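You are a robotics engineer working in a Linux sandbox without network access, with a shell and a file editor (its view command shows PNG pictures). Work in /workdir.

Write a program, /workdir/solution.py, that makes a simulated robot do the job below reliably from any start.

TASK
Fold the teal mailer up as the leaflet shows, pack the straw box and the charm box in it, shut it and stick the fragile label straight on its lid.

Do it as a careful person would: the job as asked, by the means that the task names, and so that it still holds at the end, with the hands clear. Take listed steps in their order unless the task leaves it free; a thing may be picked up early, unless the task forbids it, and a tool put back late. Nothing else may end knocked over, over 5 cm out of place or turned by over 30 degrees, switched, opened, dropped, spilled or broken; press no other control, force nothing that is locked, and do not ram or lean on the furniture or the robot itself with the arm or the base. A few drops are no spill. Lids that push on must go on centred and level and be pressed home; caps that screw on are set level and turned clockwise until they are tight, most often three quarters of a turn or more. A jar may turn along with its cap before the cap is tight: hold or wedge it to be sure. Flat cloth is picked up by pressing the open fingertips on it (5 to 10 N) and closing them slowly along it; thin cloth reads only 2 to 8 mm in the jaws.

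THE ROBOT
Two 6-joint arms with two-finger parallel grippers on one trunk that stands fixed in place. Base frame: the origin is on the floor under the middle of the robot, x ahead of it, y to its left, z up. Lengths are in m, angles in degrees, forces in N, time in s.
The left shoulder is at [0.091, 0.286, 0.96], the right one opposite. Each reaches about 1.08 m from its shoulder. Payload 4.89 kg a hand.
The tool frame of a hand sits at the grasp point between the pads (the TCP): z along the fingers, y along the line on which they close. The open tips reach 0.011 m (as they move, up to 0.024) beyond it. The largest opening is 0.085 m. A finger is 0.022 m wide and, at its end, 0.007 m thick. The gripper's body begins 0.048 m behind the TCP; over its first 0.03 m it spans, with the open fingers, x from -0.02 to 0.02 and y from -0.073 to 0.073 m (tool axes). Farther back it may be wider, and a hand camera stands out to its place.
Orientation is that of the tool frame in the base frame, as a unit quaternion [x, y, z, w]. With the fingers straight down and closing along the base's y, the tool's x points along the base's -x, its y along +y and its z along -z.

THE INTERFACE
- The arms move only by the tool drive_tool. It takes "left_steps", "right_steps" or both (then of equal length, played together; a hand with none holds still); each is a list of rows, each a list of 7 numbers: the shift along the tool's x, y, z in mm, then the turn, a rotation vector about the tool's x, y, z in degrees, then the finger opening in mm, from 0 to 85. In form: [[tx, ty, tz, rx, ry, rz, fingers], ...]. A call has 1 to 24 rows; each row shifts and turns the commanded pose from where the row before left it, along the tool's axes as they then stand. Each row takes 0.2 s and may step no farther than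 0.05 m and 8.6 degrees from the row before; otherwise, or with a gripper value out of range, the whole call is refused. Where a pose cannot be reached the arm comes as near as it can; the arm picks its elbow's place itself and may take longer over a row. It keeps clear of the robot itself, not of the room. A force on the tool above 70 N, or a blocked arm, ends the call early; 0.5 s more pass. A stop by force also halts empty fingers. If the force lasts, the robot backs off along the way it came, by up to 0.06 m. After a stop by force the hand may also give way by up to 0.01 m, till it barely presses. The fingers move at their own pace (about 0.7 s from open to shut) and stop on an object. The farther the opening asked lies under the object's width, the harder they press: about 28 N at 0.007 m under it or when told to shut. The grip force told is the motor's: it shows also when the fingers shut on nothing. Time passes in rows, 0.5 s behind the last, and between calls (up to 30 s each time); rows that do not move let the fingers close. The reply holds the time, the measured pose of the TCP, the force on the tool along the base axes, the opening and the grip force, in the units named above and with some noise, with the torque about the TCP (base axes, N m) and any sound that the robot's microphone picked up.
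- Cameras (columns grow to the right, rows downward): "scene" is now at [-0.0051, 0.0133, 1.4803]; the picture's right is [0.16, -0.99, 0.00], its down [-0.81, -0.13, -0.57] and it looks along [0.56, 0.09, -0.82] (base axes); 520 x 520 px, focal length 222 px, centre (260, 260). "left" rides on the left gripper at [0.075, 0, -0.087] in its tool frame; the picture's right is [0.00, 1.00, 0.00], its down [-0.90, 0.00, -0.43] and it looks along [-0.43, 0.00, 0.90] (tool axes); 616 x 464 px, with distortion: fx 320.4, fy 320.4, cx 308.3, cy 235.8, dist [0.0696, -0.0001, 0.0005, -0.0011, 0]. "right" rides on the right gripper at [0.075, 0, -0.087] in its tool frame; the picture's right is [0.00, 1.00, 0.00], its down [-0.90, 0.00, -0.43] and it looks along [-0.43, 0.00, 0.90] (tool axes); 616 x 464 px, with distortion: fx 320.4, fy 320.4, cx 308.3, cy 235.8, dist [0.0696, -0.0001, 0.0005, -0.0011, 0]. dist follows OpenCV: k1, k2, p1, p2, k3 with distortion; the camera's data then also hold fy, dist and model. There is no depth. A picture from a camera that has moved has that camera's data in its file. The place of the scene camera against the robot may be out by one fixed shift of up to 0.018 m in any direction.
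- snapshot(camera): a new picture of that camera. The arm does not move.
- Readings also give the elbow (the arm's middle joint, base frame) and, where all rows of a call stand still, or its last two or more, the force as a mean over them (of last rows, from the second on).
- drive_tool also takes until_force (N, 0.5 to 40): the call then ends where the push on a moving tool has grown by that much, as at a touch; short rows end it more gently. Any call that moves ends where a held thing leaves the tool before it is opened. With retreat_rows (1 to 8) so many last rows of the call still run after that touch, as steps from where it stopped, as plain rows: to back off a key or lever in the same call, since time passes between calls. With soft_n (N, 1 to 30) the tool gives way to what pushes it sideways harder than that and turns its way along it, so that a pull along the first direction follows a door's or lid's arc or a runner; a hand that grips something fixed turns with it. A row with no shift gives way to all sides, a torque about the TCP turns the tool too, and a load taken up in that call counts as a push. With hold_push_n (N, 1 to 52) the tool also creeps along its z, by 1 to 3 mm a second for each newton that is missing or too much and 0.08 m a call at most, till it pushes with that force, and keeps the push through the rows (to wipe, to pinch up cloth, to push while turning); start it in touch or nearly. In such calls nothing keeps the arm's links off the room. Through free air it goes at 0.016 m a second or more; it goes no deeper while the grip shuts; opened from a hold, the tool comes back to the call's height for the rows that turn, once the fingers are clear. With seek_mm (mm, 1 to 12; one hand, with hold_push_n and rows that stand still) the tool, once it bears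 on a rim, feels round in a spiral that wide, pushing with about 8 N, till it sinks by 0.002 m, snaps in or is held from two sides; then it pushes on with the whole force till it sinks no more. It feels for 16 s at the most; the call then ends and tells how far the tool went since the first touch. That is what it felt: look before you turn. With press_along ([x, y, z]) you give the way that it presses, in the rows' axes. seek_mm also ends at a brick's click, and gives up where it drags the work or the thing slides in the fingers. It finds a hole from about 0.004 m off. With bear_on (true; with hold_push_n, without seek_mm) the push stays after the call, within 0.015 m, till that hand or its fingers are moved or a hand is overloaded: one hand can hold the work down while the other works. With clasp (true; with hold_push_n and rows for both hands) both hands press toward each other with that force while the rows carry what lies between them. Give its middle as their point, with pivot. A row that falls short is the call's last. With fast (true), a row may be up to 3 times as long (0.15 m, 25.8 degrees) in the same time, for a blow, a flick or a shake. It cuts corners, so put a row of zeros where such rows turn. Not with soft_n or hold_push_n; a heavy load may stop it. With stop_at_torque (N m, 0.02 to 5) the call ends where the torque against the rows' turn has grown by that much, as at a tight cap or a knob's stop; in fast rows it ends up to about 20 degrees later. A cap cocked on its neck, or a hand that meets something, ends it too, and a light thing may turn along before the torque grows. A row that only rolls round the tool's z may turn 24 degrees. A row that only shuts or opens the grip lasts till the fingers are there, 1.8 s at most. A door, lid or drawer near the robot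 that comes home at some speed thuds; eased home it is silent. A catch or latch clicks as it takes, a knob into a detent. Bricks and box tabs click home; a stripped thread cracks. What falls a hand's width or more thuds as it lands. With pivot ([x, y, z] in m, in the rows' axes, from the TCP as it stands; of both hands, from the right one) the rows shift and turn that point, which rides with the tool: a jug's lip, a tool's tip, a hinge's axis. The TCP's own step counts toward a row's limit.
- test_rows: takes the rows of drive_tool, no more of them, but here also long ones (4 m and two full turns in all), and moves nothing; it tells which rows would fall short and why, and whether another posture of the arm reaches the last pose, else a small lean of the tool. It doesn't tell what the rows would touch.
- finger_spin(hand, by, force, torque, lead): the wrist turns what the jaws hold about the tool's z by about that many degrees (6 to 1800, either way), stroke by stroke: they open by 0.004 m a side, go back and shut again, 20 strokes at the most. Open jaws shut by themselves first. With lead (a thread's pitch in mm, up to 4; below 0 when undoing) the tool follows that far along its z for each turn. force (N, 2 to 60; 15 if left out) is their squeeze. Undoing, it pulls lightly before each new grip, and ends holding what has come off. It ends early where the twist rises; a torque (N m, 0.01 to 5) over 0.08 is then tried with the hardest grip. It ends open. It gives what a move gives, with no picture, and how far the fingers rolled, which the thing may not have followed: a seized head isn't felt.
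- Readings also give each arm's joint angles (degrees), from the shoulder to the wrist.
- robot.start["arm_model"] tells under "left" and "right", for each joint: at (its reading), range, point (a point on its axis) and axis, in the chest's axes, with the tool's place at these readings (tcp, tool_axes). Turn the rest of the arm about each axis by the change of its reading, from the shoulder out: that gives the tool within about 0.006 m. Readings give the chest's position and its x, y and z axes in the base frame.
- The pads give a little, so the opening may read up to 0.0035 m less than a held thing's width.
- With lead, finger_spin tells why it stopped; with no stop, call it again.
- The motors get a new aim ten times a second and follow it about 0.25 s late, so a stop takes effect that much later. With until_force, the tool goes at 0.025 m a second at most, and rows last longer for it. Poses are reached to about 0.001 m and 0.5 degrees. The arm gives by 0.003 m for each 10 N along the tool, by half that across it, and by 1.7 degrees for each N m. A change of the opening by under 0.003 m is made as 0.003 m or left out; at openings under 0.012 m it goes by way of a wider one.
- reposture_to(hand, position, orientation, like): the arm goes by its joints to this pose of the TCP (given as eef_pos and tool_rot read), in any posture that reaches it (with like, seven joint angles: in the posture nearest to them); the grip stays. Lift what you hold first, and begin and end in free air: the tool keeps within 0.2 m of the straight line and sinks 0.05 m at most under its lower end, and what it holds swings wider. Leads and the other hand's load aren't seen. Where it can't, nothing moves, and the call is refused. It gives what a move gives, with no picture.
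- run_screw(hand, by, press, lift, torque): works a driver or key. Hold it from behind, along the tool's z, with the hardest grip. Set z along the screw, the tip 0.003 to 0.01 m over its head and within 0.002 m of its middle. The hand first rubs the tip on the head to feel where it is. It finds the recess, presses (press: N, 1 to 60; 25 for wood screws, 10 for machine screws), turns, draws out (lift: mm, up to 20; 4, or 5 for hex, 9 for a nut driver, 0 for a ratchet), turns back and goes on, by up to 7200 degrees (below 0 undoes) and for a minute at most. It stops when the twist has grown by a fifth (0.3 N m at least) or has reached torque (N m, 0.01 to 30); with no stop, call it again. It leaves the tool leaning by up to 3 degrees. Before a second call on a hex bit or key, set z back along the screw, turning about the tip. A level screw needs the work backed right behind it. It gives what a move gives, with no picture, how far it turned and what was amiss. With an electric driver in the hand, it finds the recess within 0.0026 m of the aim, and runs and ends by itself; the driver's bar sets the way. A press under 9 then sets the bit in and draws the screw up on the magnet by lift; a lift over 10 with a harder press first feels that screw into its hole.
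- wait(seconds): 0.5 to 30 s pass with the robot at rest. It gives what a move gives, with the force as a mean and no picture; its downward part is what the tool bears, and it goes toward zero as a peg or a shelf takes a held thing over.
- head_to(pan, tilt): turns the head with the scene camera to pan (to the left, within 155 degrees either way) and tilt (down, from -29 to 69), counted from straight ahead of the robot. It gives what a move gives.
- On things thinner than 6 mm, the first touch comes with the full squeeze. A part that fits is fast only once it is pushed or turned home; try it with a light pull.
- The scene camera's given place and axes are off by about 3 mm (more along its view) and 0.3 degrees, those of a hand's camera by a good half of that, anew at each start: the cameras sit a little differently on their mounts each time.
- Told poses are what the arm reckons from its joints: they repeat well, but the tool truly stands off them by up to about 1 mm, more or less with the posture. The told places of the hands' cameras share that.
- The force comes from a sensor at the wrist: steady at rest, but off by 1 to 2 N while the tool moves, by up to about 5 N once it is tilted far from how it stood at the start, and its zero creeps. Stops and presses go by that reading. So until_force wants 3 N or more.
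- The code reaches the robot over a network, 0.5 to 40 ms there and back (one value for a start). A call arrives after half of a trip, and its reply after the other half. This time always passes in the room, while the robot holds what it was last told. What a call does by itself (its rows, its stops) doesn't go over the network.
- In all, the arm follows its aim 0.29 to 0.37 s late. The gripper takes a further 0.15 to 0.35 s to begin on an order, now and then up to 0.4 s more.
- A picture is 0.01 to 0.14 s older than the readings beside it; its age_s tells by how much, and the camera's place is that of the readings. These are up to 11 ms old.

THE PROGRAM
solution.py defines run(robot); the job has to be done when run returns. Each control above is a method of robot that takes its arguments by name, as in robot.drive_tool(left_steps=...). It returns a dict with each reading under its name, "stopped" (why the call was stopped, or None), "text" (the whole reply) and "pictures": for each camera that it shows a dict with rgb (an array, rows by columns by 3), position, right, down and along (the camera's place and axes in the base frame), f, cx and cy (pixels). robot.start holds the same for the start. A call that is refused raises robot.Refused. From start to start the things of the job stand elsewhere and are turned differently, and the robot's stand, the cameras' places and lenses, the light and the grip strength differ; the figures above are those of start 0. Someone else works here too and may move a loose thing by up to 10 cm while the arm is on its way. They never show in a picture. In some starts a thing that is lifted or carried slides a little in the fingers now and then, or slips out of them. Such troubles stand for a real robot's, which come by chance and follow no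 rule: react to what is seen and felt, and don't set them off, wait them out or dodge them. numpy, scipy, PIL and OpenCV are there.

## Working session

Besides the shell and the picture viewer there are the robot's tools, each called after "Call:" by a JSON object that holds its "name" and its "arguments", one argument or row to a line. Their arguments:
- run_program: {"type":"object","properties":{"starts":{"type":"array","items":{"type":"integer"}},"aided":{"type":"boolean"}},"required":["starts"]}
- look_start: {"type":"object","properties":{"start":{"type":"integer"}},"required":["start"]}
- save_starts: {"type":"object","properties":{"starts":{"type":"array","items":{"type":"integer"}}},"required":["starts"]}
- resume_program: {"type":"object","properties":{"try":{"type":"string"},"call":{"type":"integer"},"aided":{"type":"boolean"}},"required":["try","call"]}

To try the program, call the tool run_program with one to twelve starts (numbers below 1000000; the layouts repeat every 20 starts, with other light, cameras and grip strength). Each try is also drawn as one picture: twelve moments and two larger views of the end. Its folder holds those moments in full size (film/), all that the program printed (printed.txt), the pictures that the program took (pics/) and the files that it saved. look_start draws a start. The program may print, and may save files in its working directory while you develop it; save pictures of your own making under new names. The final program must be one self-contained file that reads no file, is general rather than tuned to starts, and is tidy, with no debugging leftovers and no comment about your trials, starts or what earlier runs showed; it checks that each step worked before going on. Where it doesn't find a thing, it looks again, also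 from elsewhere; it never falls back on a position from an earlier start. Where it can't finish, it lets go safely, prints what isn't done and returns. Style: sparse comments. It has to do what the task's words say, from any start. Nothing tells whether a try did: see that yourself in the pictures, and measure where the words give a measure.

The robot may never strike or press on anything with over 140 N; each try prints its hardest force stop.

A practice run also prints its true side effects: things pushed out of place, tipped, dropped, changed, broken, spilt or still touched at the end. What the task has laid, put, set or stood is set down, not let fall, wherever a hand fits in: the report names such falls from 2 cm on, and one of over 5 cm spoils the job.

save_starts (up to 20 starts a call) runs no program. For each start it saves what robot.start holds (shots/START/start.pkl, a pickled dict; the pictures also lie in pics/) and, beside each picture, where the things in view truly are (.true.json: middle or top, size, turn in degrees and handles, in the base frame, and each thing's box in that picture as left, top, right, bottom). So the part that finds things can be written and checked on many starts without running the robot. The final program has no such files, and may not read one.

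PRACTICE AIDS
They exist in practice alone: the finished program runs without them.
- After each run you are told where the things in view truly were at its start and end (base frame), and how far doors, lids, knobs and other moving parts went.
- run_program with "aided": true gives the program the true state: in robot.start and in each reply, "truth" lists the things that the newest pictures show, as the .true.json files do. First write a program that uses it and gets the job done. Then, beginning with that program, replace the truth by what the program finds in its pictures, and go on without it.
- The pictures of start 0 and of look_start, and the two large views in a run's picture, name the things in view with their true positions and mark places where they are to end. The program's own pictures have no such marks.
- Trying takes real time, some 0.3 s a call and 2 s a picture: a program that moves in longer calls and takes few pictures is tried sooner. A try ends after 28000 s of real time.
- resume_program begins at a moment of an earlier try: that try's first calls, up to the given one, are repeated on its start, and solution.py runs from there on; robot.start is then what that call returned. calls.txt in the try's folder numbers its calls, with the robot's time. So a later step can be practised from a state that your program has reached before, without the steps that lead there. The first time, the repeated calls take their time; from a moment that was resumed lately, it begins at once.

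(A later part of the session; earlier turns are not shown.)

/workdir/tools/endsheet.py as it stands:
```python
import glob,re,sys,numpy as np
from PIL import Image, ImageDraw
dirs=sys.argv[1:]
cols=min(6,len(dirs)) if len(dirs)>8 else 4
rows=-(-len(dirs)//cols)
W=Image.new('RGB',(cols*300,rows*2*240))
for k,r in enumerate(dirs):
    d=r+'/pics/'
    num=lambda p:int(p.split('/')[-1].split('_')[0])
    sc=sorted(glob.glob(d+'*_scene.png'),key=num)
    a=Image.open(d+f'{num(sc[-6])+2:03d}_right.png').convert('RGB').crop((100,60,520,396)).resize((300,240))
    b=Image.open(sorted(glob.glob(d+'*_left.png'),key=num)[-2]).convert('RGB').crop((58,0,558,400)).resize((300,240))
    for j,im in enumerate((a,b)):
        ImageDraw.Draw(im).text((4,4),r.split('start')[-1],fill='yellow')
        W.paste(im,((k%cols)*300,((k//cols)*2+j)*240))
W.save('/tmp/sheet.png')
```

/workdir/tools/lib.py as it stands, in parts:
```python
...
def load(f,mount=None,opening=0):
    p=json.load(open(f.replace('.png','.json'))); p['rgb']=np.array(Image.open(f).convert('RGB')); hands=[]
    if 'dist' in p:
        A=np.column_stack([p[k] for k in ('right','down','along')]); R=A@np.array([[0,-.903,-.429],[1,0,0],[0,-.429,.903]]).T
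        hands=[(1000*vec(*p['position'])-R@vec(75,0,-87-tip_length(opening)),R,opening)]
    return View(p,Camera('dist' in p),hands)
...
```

```bash
cd /workdir && cp solution.py dev/final_v3.py; for d in runs/102_start* runs/103_start*; do echo "$d: $(wc -l < $d/calls.txt) calls, printed: [$(cat $d/printed.txt | tr '\n' '|')]"; done; python3 tools/endsheet.py runs/102_start* && cp /tmp/sheet.png /tmp/sheetA.png; python3 tools/endsheet.py runs/103_start* && cp /tmp/sheet.png /tmp/sheetB.png; head -5 runs/102_start151/calls.txt
```

```text
runs/102_start146: 331 calls, printed: []
runs/102_start147: 335 calls, printed: []
runs/102_start148: 338 calls, printed: []
runs/102_start149: 331 calls, printed: []
runs/102_start150: 334 calls, printed: []
runs/102_start151: 361 calls, printed: []
runs/102_start152: 339 calls, printed: []
runs/102_start153: 357 calls, printed: []
runs/102_start154: 332 calls, printed: []
runs/102_start155: 331 calls, printed: []
runs/102_start156: 350 calls, printed: []
runs/102_start157: 346 calls, printed: []
runs/103_start158: 334 calls, printed: []
runs/103_start159: 333 calls, printed: []
runs/103_start160: 346 calls, printed: []
runs/103_start161: 346 calls, printed: []
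runs/103_start162: 337 calls, printed: []
runs/103_start163: 331 calls, printed: []
runs/103_start164: 340 calls, printed: []
runs/103_start165: 337 calls, printed: []
1 4.1 s drive_tool
2 4.1 s snapshot
3 4.2 s snapshot
4 4.4 s snapshot
5 7.1 s drive_tool
```

View /tmp/sheetA.png

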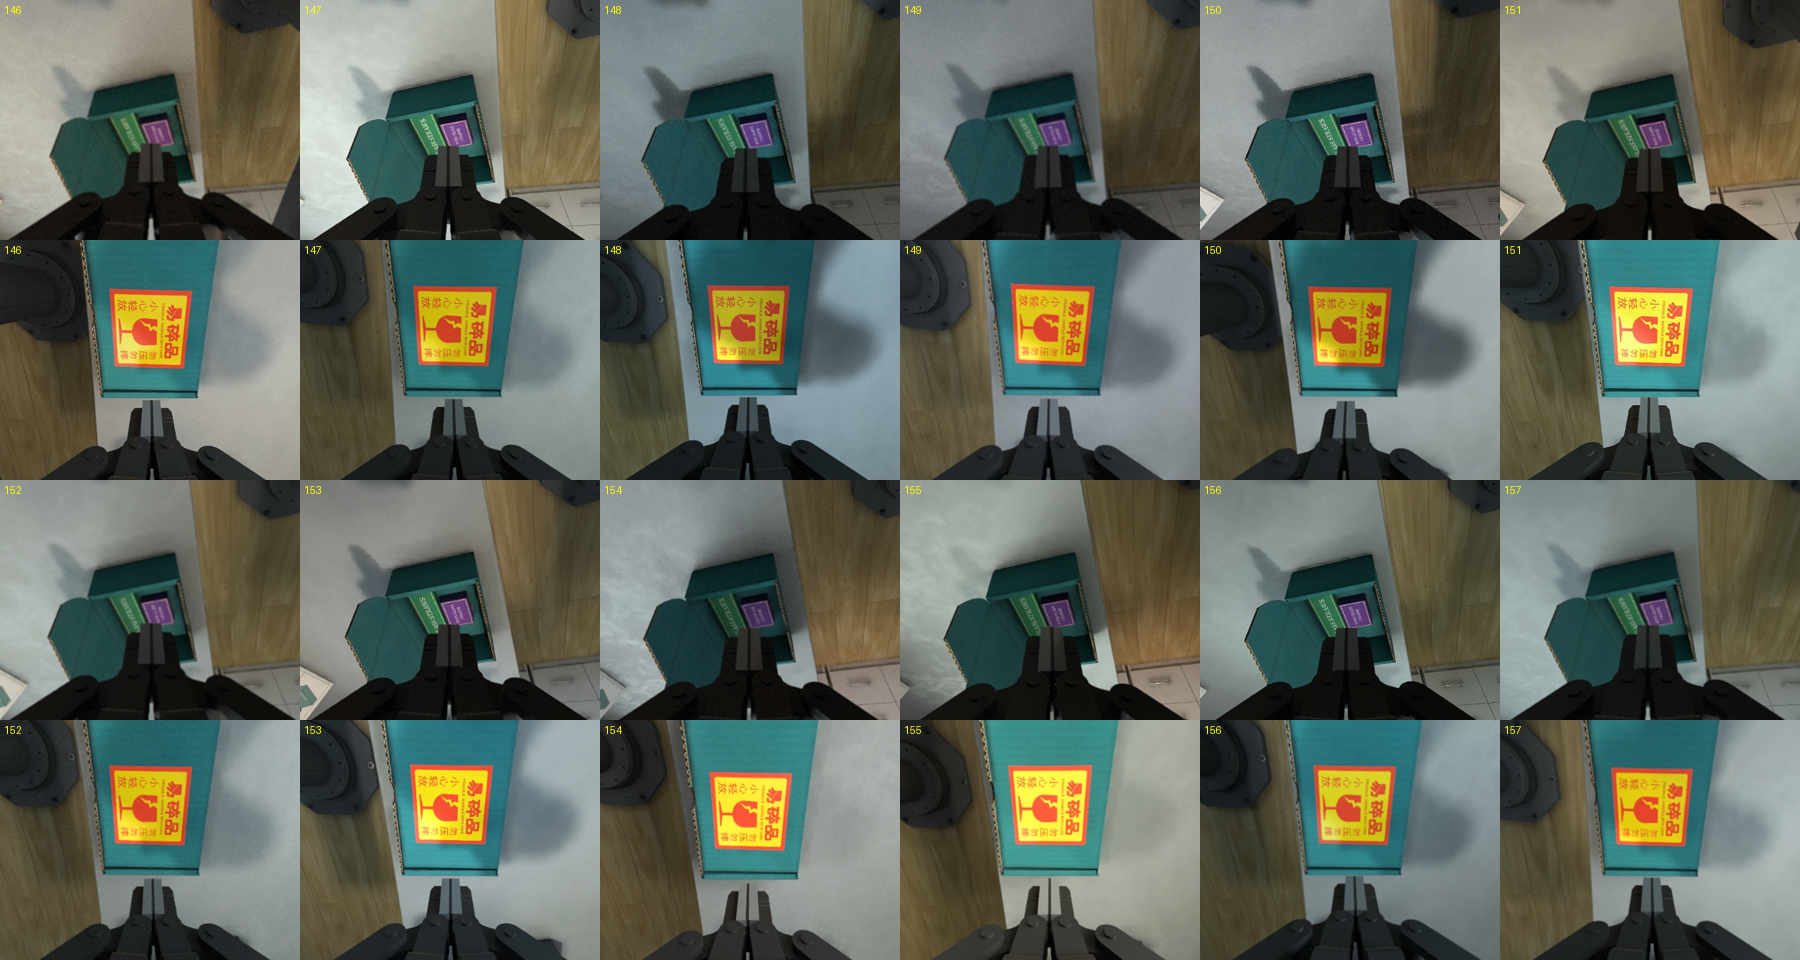

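View /tmp/sheetB.png

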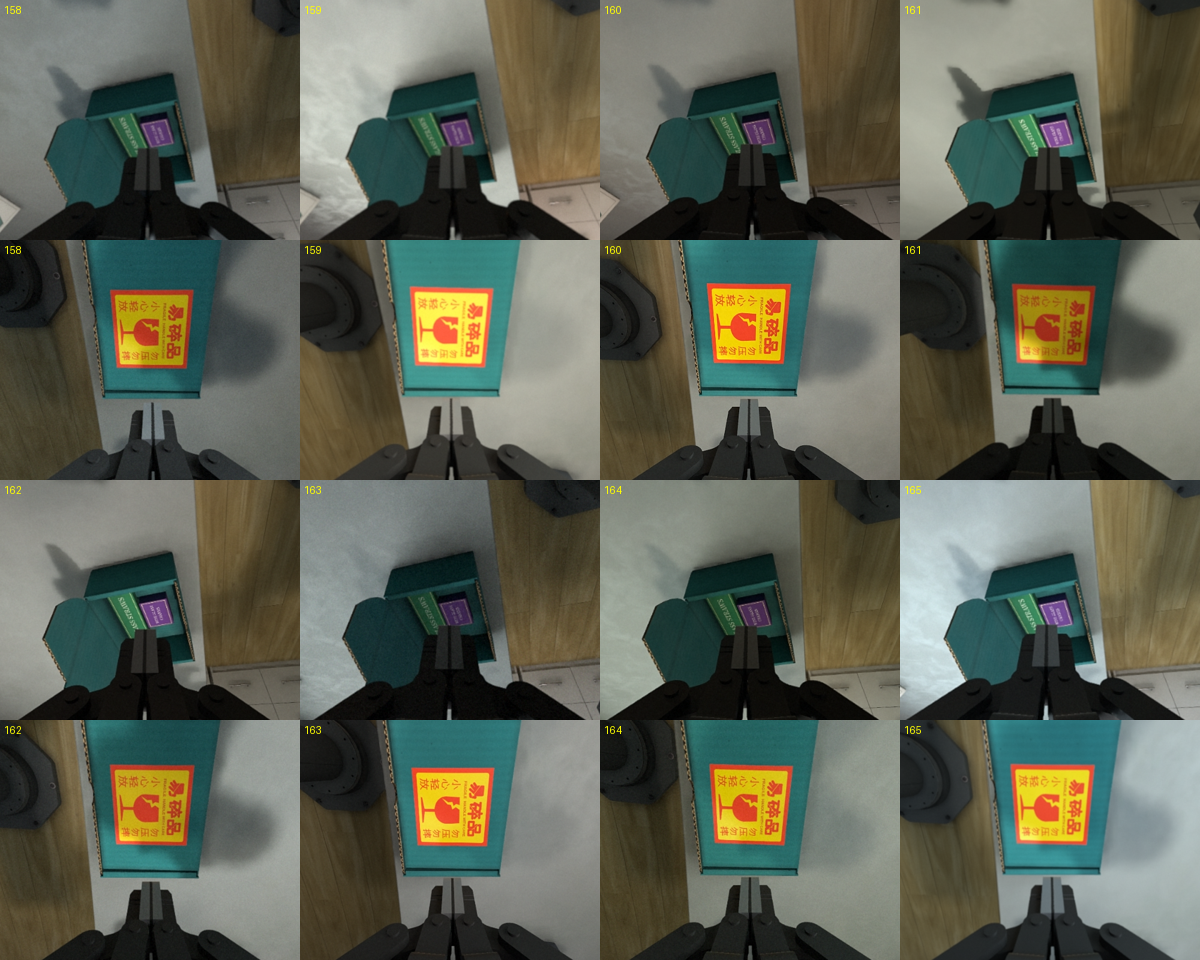

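```bash
cd /workdir && python3 - <<'E'
import numpy as np,glob
d={146:((.463,.001),-88,(.468,-.088),(.457,.129)),147:((.619,-.058),-87,(.624,-.148),(.61,.069)),148:((.631,.014),-87,(.636,-.077),(.624,.14)),
149:((.617,-.026),-87,(.625,-.116),(.609,.1)),150:((.524,.037),-89,(.525,-.052),(.521,.165)),151:((.513,-.116),-90,(.515,-.206),(.512,.011)),
152:((.569,-.087),-90,(.571,-.177),(.571,.04)),153:((.573,-.059),-92,(.571,-.151),(.576,.066)),154:((.624,-.118),-92,(.622,-.207),(.627,.01)),
155:((.616,.002),-91,(.614,-.088),(.619,.129)),156:((.611,-.079),-90,(.612,-.17),(.609,.047)),157:((.669,.035),-86,(.676,-.056),(.66,.161)),
158:((.625,-.11),-91,(.623,-.199),(.629,.018)),159:((.571,-.008),-95,(.566,-.097),(.58,.12)),160:((.671,.108),-88,(.673,.016),(.668,.233)),
161:((.521,.057),-88,(.524,-.033),(.514,.184)),162:((.672,.047),-88,(.674,-.046),(.666,.171)),163:((.518,-.068),-89,(.519,-.158),(.516,.059)),
164:((.574,-.068),-87,(.58,-.158),(.565,.058)),165:((.613,.02),-88,(.617,-.069),(.607,.148))}
for s,(l,t,r,f) in d.items():
    l,r,f=map(np.array,(l,r,f)); x=(r-f)/np.linalg.norm(r-f); y=np.array([-x[1],x[0]]); c=(r+f)/2
    run=glob.glob(f'runs/10[23]_start{s}')[0]
    L=[q.split() for q in open(run+'/calls.txt')]
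    # runs of snapshots, with the number of moves in front of each
    out=[];n=0;k=0
    for q in L:
        if q[3]=='snapshot': k+=1
        else:
            if k: out.append(f'{n}/{k}'); n=k=0
            n+=1
    print(s,np.round([(l-c)@x*1000,(l-c)@y*1000],1),round(t-np.degrees(np.arctan2(x[1],x[0])),1),' '.join(out))
E
cmp solution.py runs/103_start165/solution.py && echo same
```

```text
146 [19.5 -0.5] -0.9 1/3 2/3 7/6 1/2 1/2 1/2 16/3 8/3 12/3 14/3 8/3 4/3 2/3 8/3 4/3 7/3 7/3 20/3 9/3 24/3 1/1 8/3 5/3 1/1 8/3 1/3 9/3 9/3 7/3 10/5 1/1 7/1 13/1
147 [18.6  0.8] -0.7 1/3 2/3 8/6 1/2 1/2 1/2 16/3 7/3 13/3 14/3 8/3 4/3 2/3 9/3 4/3 7/3 7/3 22/3 11/3 21/3 1/1 8/3 5/3 1/1 8/3 1/3 9/3 9/3 7/3 10/5 1/1 7/1 13/1
148 [17.5  0. ] -0.2 1/3 2/3 8/6 1/2 1/2 1/2 16/3 7/3 12/3 13/3 8/3 4/3 2/3 9/3 4/3 7/3 7/3 21/3 10/3 22/3 1/1 8/3 5/3 5/3 1/1 8/3 1/3 9/3 9/3 6/3 10/5 1/1 7/1 13/1
149 [18.  -1.3] -1.2 1/3 2/3 7/6 1/2 1/2 1/2 16/3 7/3 13/3 13/3 8/3 4/3 3/3 8/3 4/3 7/3 7/3 22/3 10/3 20/3 1/1 8/3 5/3 1/1 8/3 1/3 9/3 9/3 7/3 10/5 1/1 7/1 13/1
150 [19.5  0.6] -0.1 1/3 2/3 8/6 1/2 1/2 1/2 16/3 7/3 12/3 13/3 9/3 4/3 3/3 8/3 4/3 7/3 8/3 21/3 11/3 21/3 1/1 8/3 5/3 1/1 8/3 1/3 9/3 9/3 7/3 10/5 1/1 7/1 13/1
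151 [18.5 -0.8] -0.8 1/3 2/3 7/6 1/2 1/2 1/2 16/3 8/3 13/3 13/3 8/3 4/3 2/3 9/3 4/3 9/3 7/3 22/3 10/3 23/3 1/1 9/3 2/2 1/1 1/1 2/1 8/3 6/3 1/1 9/3 2/3 9/3 9/3 6/3 10/5 1/1 7/1 13/1
152 [18.5 -2. ] 0.0 1/3 2/3 7/6 1/2 1/2 1/2 16/3 8/3 13/3 14/3 8/3 4/3 3/3 8/3 4/3 7/3 7/3 22/3 11/3 21/3 1/1 8/3 5/3 1/1 8/3 2/3 9/3 9/3 7/3 10/5 1/1 7/1 2/1 13/1
153 [16.5 -0.1] -0.7 1/3 2/3 8/6 1/2 1/2 1/2 16/3 7/3 12/3 13/3 8/3 4/3 2/3 9/3 4/3 8/3 8/3 21/3 11/3 21/3 1/1 8/3 5/3 2/1 9/3 2/2 1/1 1/1 2/1 8/3 1/3 9/3 9/3 6/3 10/5 1/1 7/1 13/1
154 [19.5 -0.1] -0.7 1/3 2/3 9/6 1/2 1/2 1/2 16/3 7/3 12/3 13/3 8/3 4/3 2/3 8/3 4/3 7/3 7/3 21/3 11/3 21/3 1/1 8/3 5/3 1/1 9/3 1/3 10/3 9/3 6/3 10/5 1/1 7/1 13/1
155 [18.5 -0.1] 0.3 1/3 2/3 10/6 1/2 1/2 1/2 16/3 7/3 12/3 13/3 8/3 4/3 3/3 8/3 4/3 7/3 7/3 20/3 10/3 21/3 1/1 8/3 5/3 1/1 8/3 2/3 9/3 9/3 6/3 10/5 1/1 7/1 13/1
156 [17.5  0.3] -0.8 1/3 2/3 7/3 2/3 8/6 1/2 1/2 1/2 16/3 7/3 12/3 13/3 8/3 4/3 2/3 8/3 4/3 7/3 8/3 23/3 11/3 22/3 1/1 8/3 5/3 1/1 8/3 1/3 10/3 9/3 6/3 10/5 1/1 7/1 13/1
157 [17.5 -0.3] -0.2 1/3 2/3 8/6 1/2 1/2 1/2 16/3 7/3 12/3 13/3 8/3 5/3 2/3 8/3 4/3 8/3 7/3 23/3 11/3 20/3 1/1 8/3 5/3 1/1 3/2 1/1 1/1 2/1 8/3 2/3 9/3 9/3 7/3 10/5 1/1 7/1 13/1
158 [19.5 -0.5] 0.6 1/3 2/3 8/6 1/2 1/2 1/2 16/3 7/3 12/3 13/3 9/3 4/3 2/3 8/3 4/3 8/3 7/3 22/3 10/3 22/3 1/1 9/3 6/3 1/1 8/3 1/3 9/3 9/3 6/3 10/5 1/1 7/1 13/1
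159 [19.6 -0.7] -1.3 1/3 2/3 9/6 1/2 1/2 1/2 16/3 7/3 13/3 13/3 8/3 4/3 2/3 8/3 5/3 8/3 7/3 21/3 10/3 20/3 1/1 8/3 5/3 1/1 8/3 1/3 10/3 9/3 6/3 10/5 1/1 7/1 13/1
160 [16.5  0.1] 0.7 1/3 2/3 10/6 1/2 1/2 1/2 16/3 7/3 12/3 13/3 9/3 4/3 2/3 8/3 4/3 7/3 8/3 7/3 22/3 10/3 21/3 1/1 8/3 5/3 1/1 9/3 2/3 9/3 9/3 6/3 10/2 1/3 1/1 7/1 13/1
161 [18.6  1.1] -0.6 1/3 2/3 8/6 1/2 1/2 1/2 16/3 8/3 12/3 14/3 8/3 4/3 2/3 8/3 5/3 7/3 7/3 7/3 22/3 11/3 21/3 1/1 8/3 5/3 1/1 8/3 1/3 9/3 9/3 7/3 10/2 1/3 1/1 7/1 13/1
162 [15.6  1.4] -0.1 1/3 2/3 9/6 1/2 1/2 1/2 16/3 7/3 12/3 13/3 9/3 4/3 2/3 8/3 4/3 8/3 7/3 21/3 12/3 21/3 1/1 8/3 5/3 1/1 8/3 2/3 10/3 10/3 6/3 10/5 1/1 7/1 13/1
163 [18.5  0.2] 0.2 1/3 2/3 8/6 1/2 1/2 1/2 16/3 7/3 12/3 14/3 8/3 4/3 2/3 8/3 4/3 7/3 7/3 20/3 11/3 21/3 1/1 8/3 5/3 1/1 8/3 2/3 9/3 9/3 6/3 10/5 1/1 7/1 13/1
164 [18.1  0.2] -1.0 1/3 2/3 9/6 1/2 1/2 1/2 16/3 7/3 12/3 14/3 8/3 4/3 3/3 9/3 4/3 7/3 7/3 24/3 12/3 22/3 1/1 8/3 5/3 1/1 8/3 1/3 10/3 9/3 6/3 10/5 1/1 7/1 13/1
165 [19.5  0.1] -0.6 1/3 2/3 8/6 1/2 1/2 1/2 16/3 7/3 12/3 14/3 8/3 4/3 2/3 8/3 4/3 8/3 8/3 24/3 11/3 21/3 1/1 8/3 5/3 1/1 8/3 1/3 9/3 9/3 7/3 10/2 1/3 1/1 7/1 13/1
same
```

```bash
cd /workdir && python3 - <<'E'
import glob,json,numpy as np
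from PIL import Image, ImageDraw
W=Image.new('RGB',(6*308,3*232))
for r,s in enumerate((151,153,157)):
    d=f'runs/102_start{s}/pics/'
    num=lambda p:int(p.split('/')[-1].split('_')[0])
    al=sorted(glob.glob(d+'*.png'),key=num)
    cam=lambda p:p.split('_')[-1][:-4]
    # the search: a left picture followed directly by a scene picture
    i=[k for k in range(6,len(al)-1) if cam(al[k])=='left' and cam(al[k+1])=='scene' and num(al[k+1])==num(al[k])+1][0]
    lefts=[p for p in al if cam(p)=='left']
    j=lefts.index(al[i])
    for c,p in enumerate(lefts[j-2:j+4]):
        im=Image.open(p).convert('RGB').resize((308,232))
        pos=json.load(open(p[:-4]+'.json')).get('position')
        ImageDraw.Draw(im).text((4,4),f'{s} #{num(p)} {np.round(pos,3)}',fill='yellow')
        W.paste(im,(c*308,r*232))
    print(s,[ (num(p),cam(p)) for p in al[i-5:i+6]])
W.save('/tmp/retry.png')
E
for s in 151 153; do python3 - <<E
L=[q.split() for q in open('/workdir/runs/102_start$s/calls.txt')]
print($s,' '.join(f'{q[0]}:{q[1]}{q[3][0]}' for q in L[222:275]))
E
done
```

```text
151 [(250, 'right'), (252, 'left'), (262, 'scene'), (263, 'left'), (264, 'right'), (267, 'left'), (268, 'scene'), (270, 'left'), (272, 'left'), (275, 'left'), (285, 'scene')]
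153 [(271, 'right'), (274, 'left'), (284, 'scene'), (285, 'left'), (286, 'right'), (289, 'left'), (290, 'scene'), (292, 'left'), (294, 'left'), (297, 'left'), (307, 'scene')]
157 [(263, 'right'), (269, 'scene'), (270, 'left'), (271, 'right'), (273, 'left'), (277, 'left'), (278, 'scene'), (280, 'left'), (282, 'left'), (285, 'left'), (295, 'scene')]
151 223:425.5s 224:427.3d 225:428.9d 226:430.1d 227:431.5d 228:433.3d 229:434.8d 230:435.6d 231:437.2d 232:438.2d 233:438.2s 234:438.3s 235:438.4s 236:440.0d 237:442.6d 238:442.6s 239:442.7s 240:443.8d 241:443.8s 242:445.4d 243:445.4s 244:449.4d 245:451.8d 246:451.8s 247:453.1d 248:454.6d 249:456.4d 250:459.4d 251:463.1d 252:464.3d 253:465.5d 254:467.3d 255:467.3s 256:467.4s 257:467.6s 258:471.6d 259:475.0d 260:476.8d 261:478.2d 262:481.3d 263:482.3w 264:482.3s 265:482.4s 266:482.5s 267:487.5d 268:487.6s 269:488.7d 270:490.2d 271:492.5d 272:497.0d 273:500.6d 274:501.8d 275:503.9d
153 223:449.6d 224:453.1d 225:457.1d 226:458.4d 227:459.7d 228:461.7d 229:461.7s 230:461.8s 231:461.9s 232:466.0d 233:469.5d 234:471.4d 235:472.9d 236:476.0d 237:476.0s 238:476.1s 239:476.2s 240:482.2d 241:485.3d 242:485.3s 243:486.4d 244:487.3d 245:488.8d 246:490.1d 247:491.6d 248:492.5d 249:495.8d 250:496.9d 251:497.9w 252:497.9s 253:498.0s 254:498.1s 255:499.9d 256:502.6d 257:502.6s 258:502.7s 259:504.1d 260:504.1s 261:505.7d 262:505.7s 263:509.8d 264:514.1d 265:514.1s 266:515.4d 267:516.9d 268:518.9d 269:522.7d 270:526.4d 271:527.7d 272:529.0d 273:532.1d 274:532.1s 275:532.1s
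```

View /tmp/retry.png

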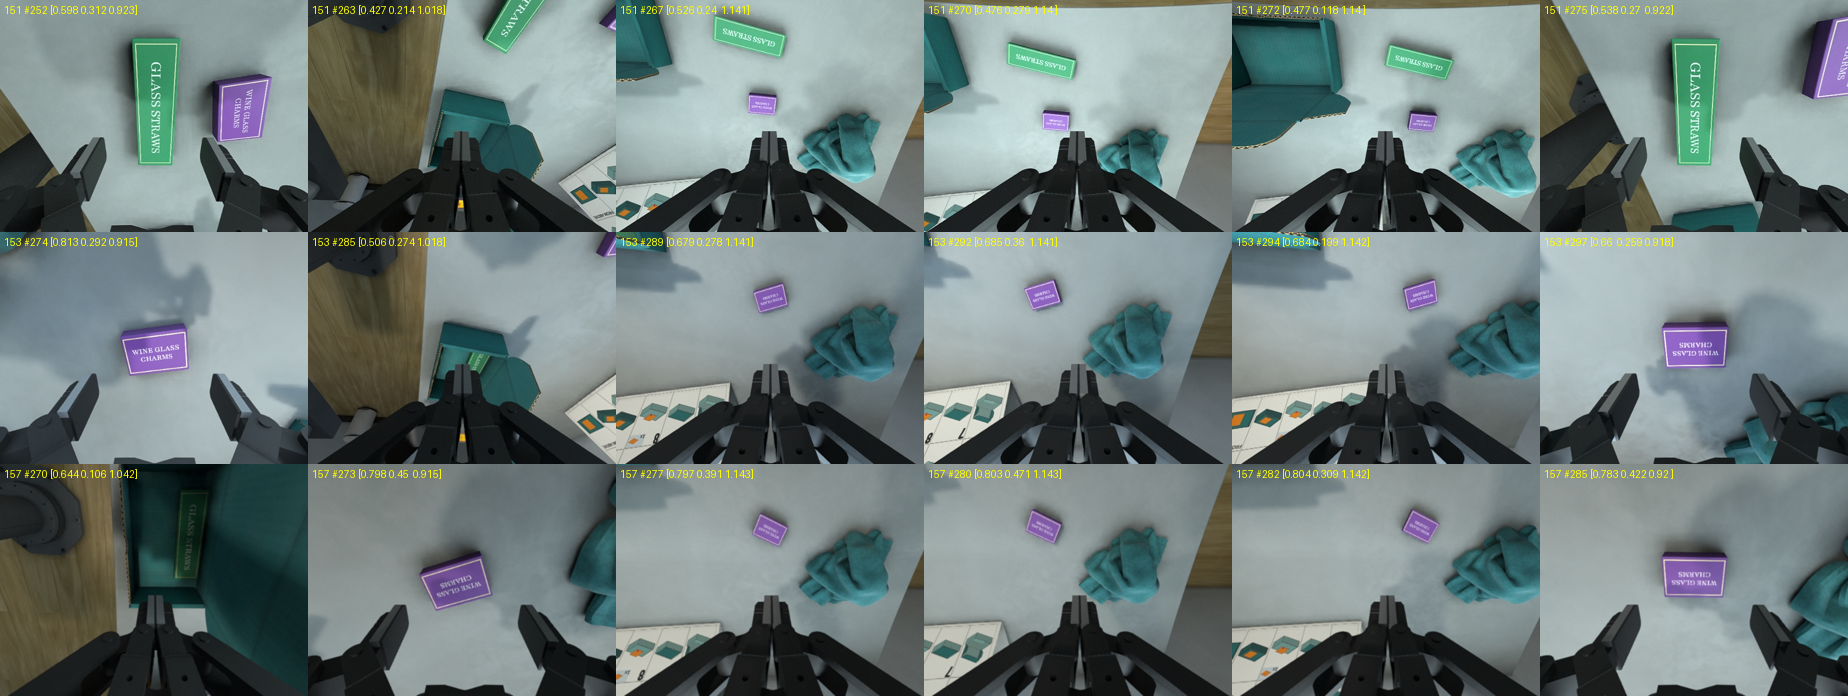

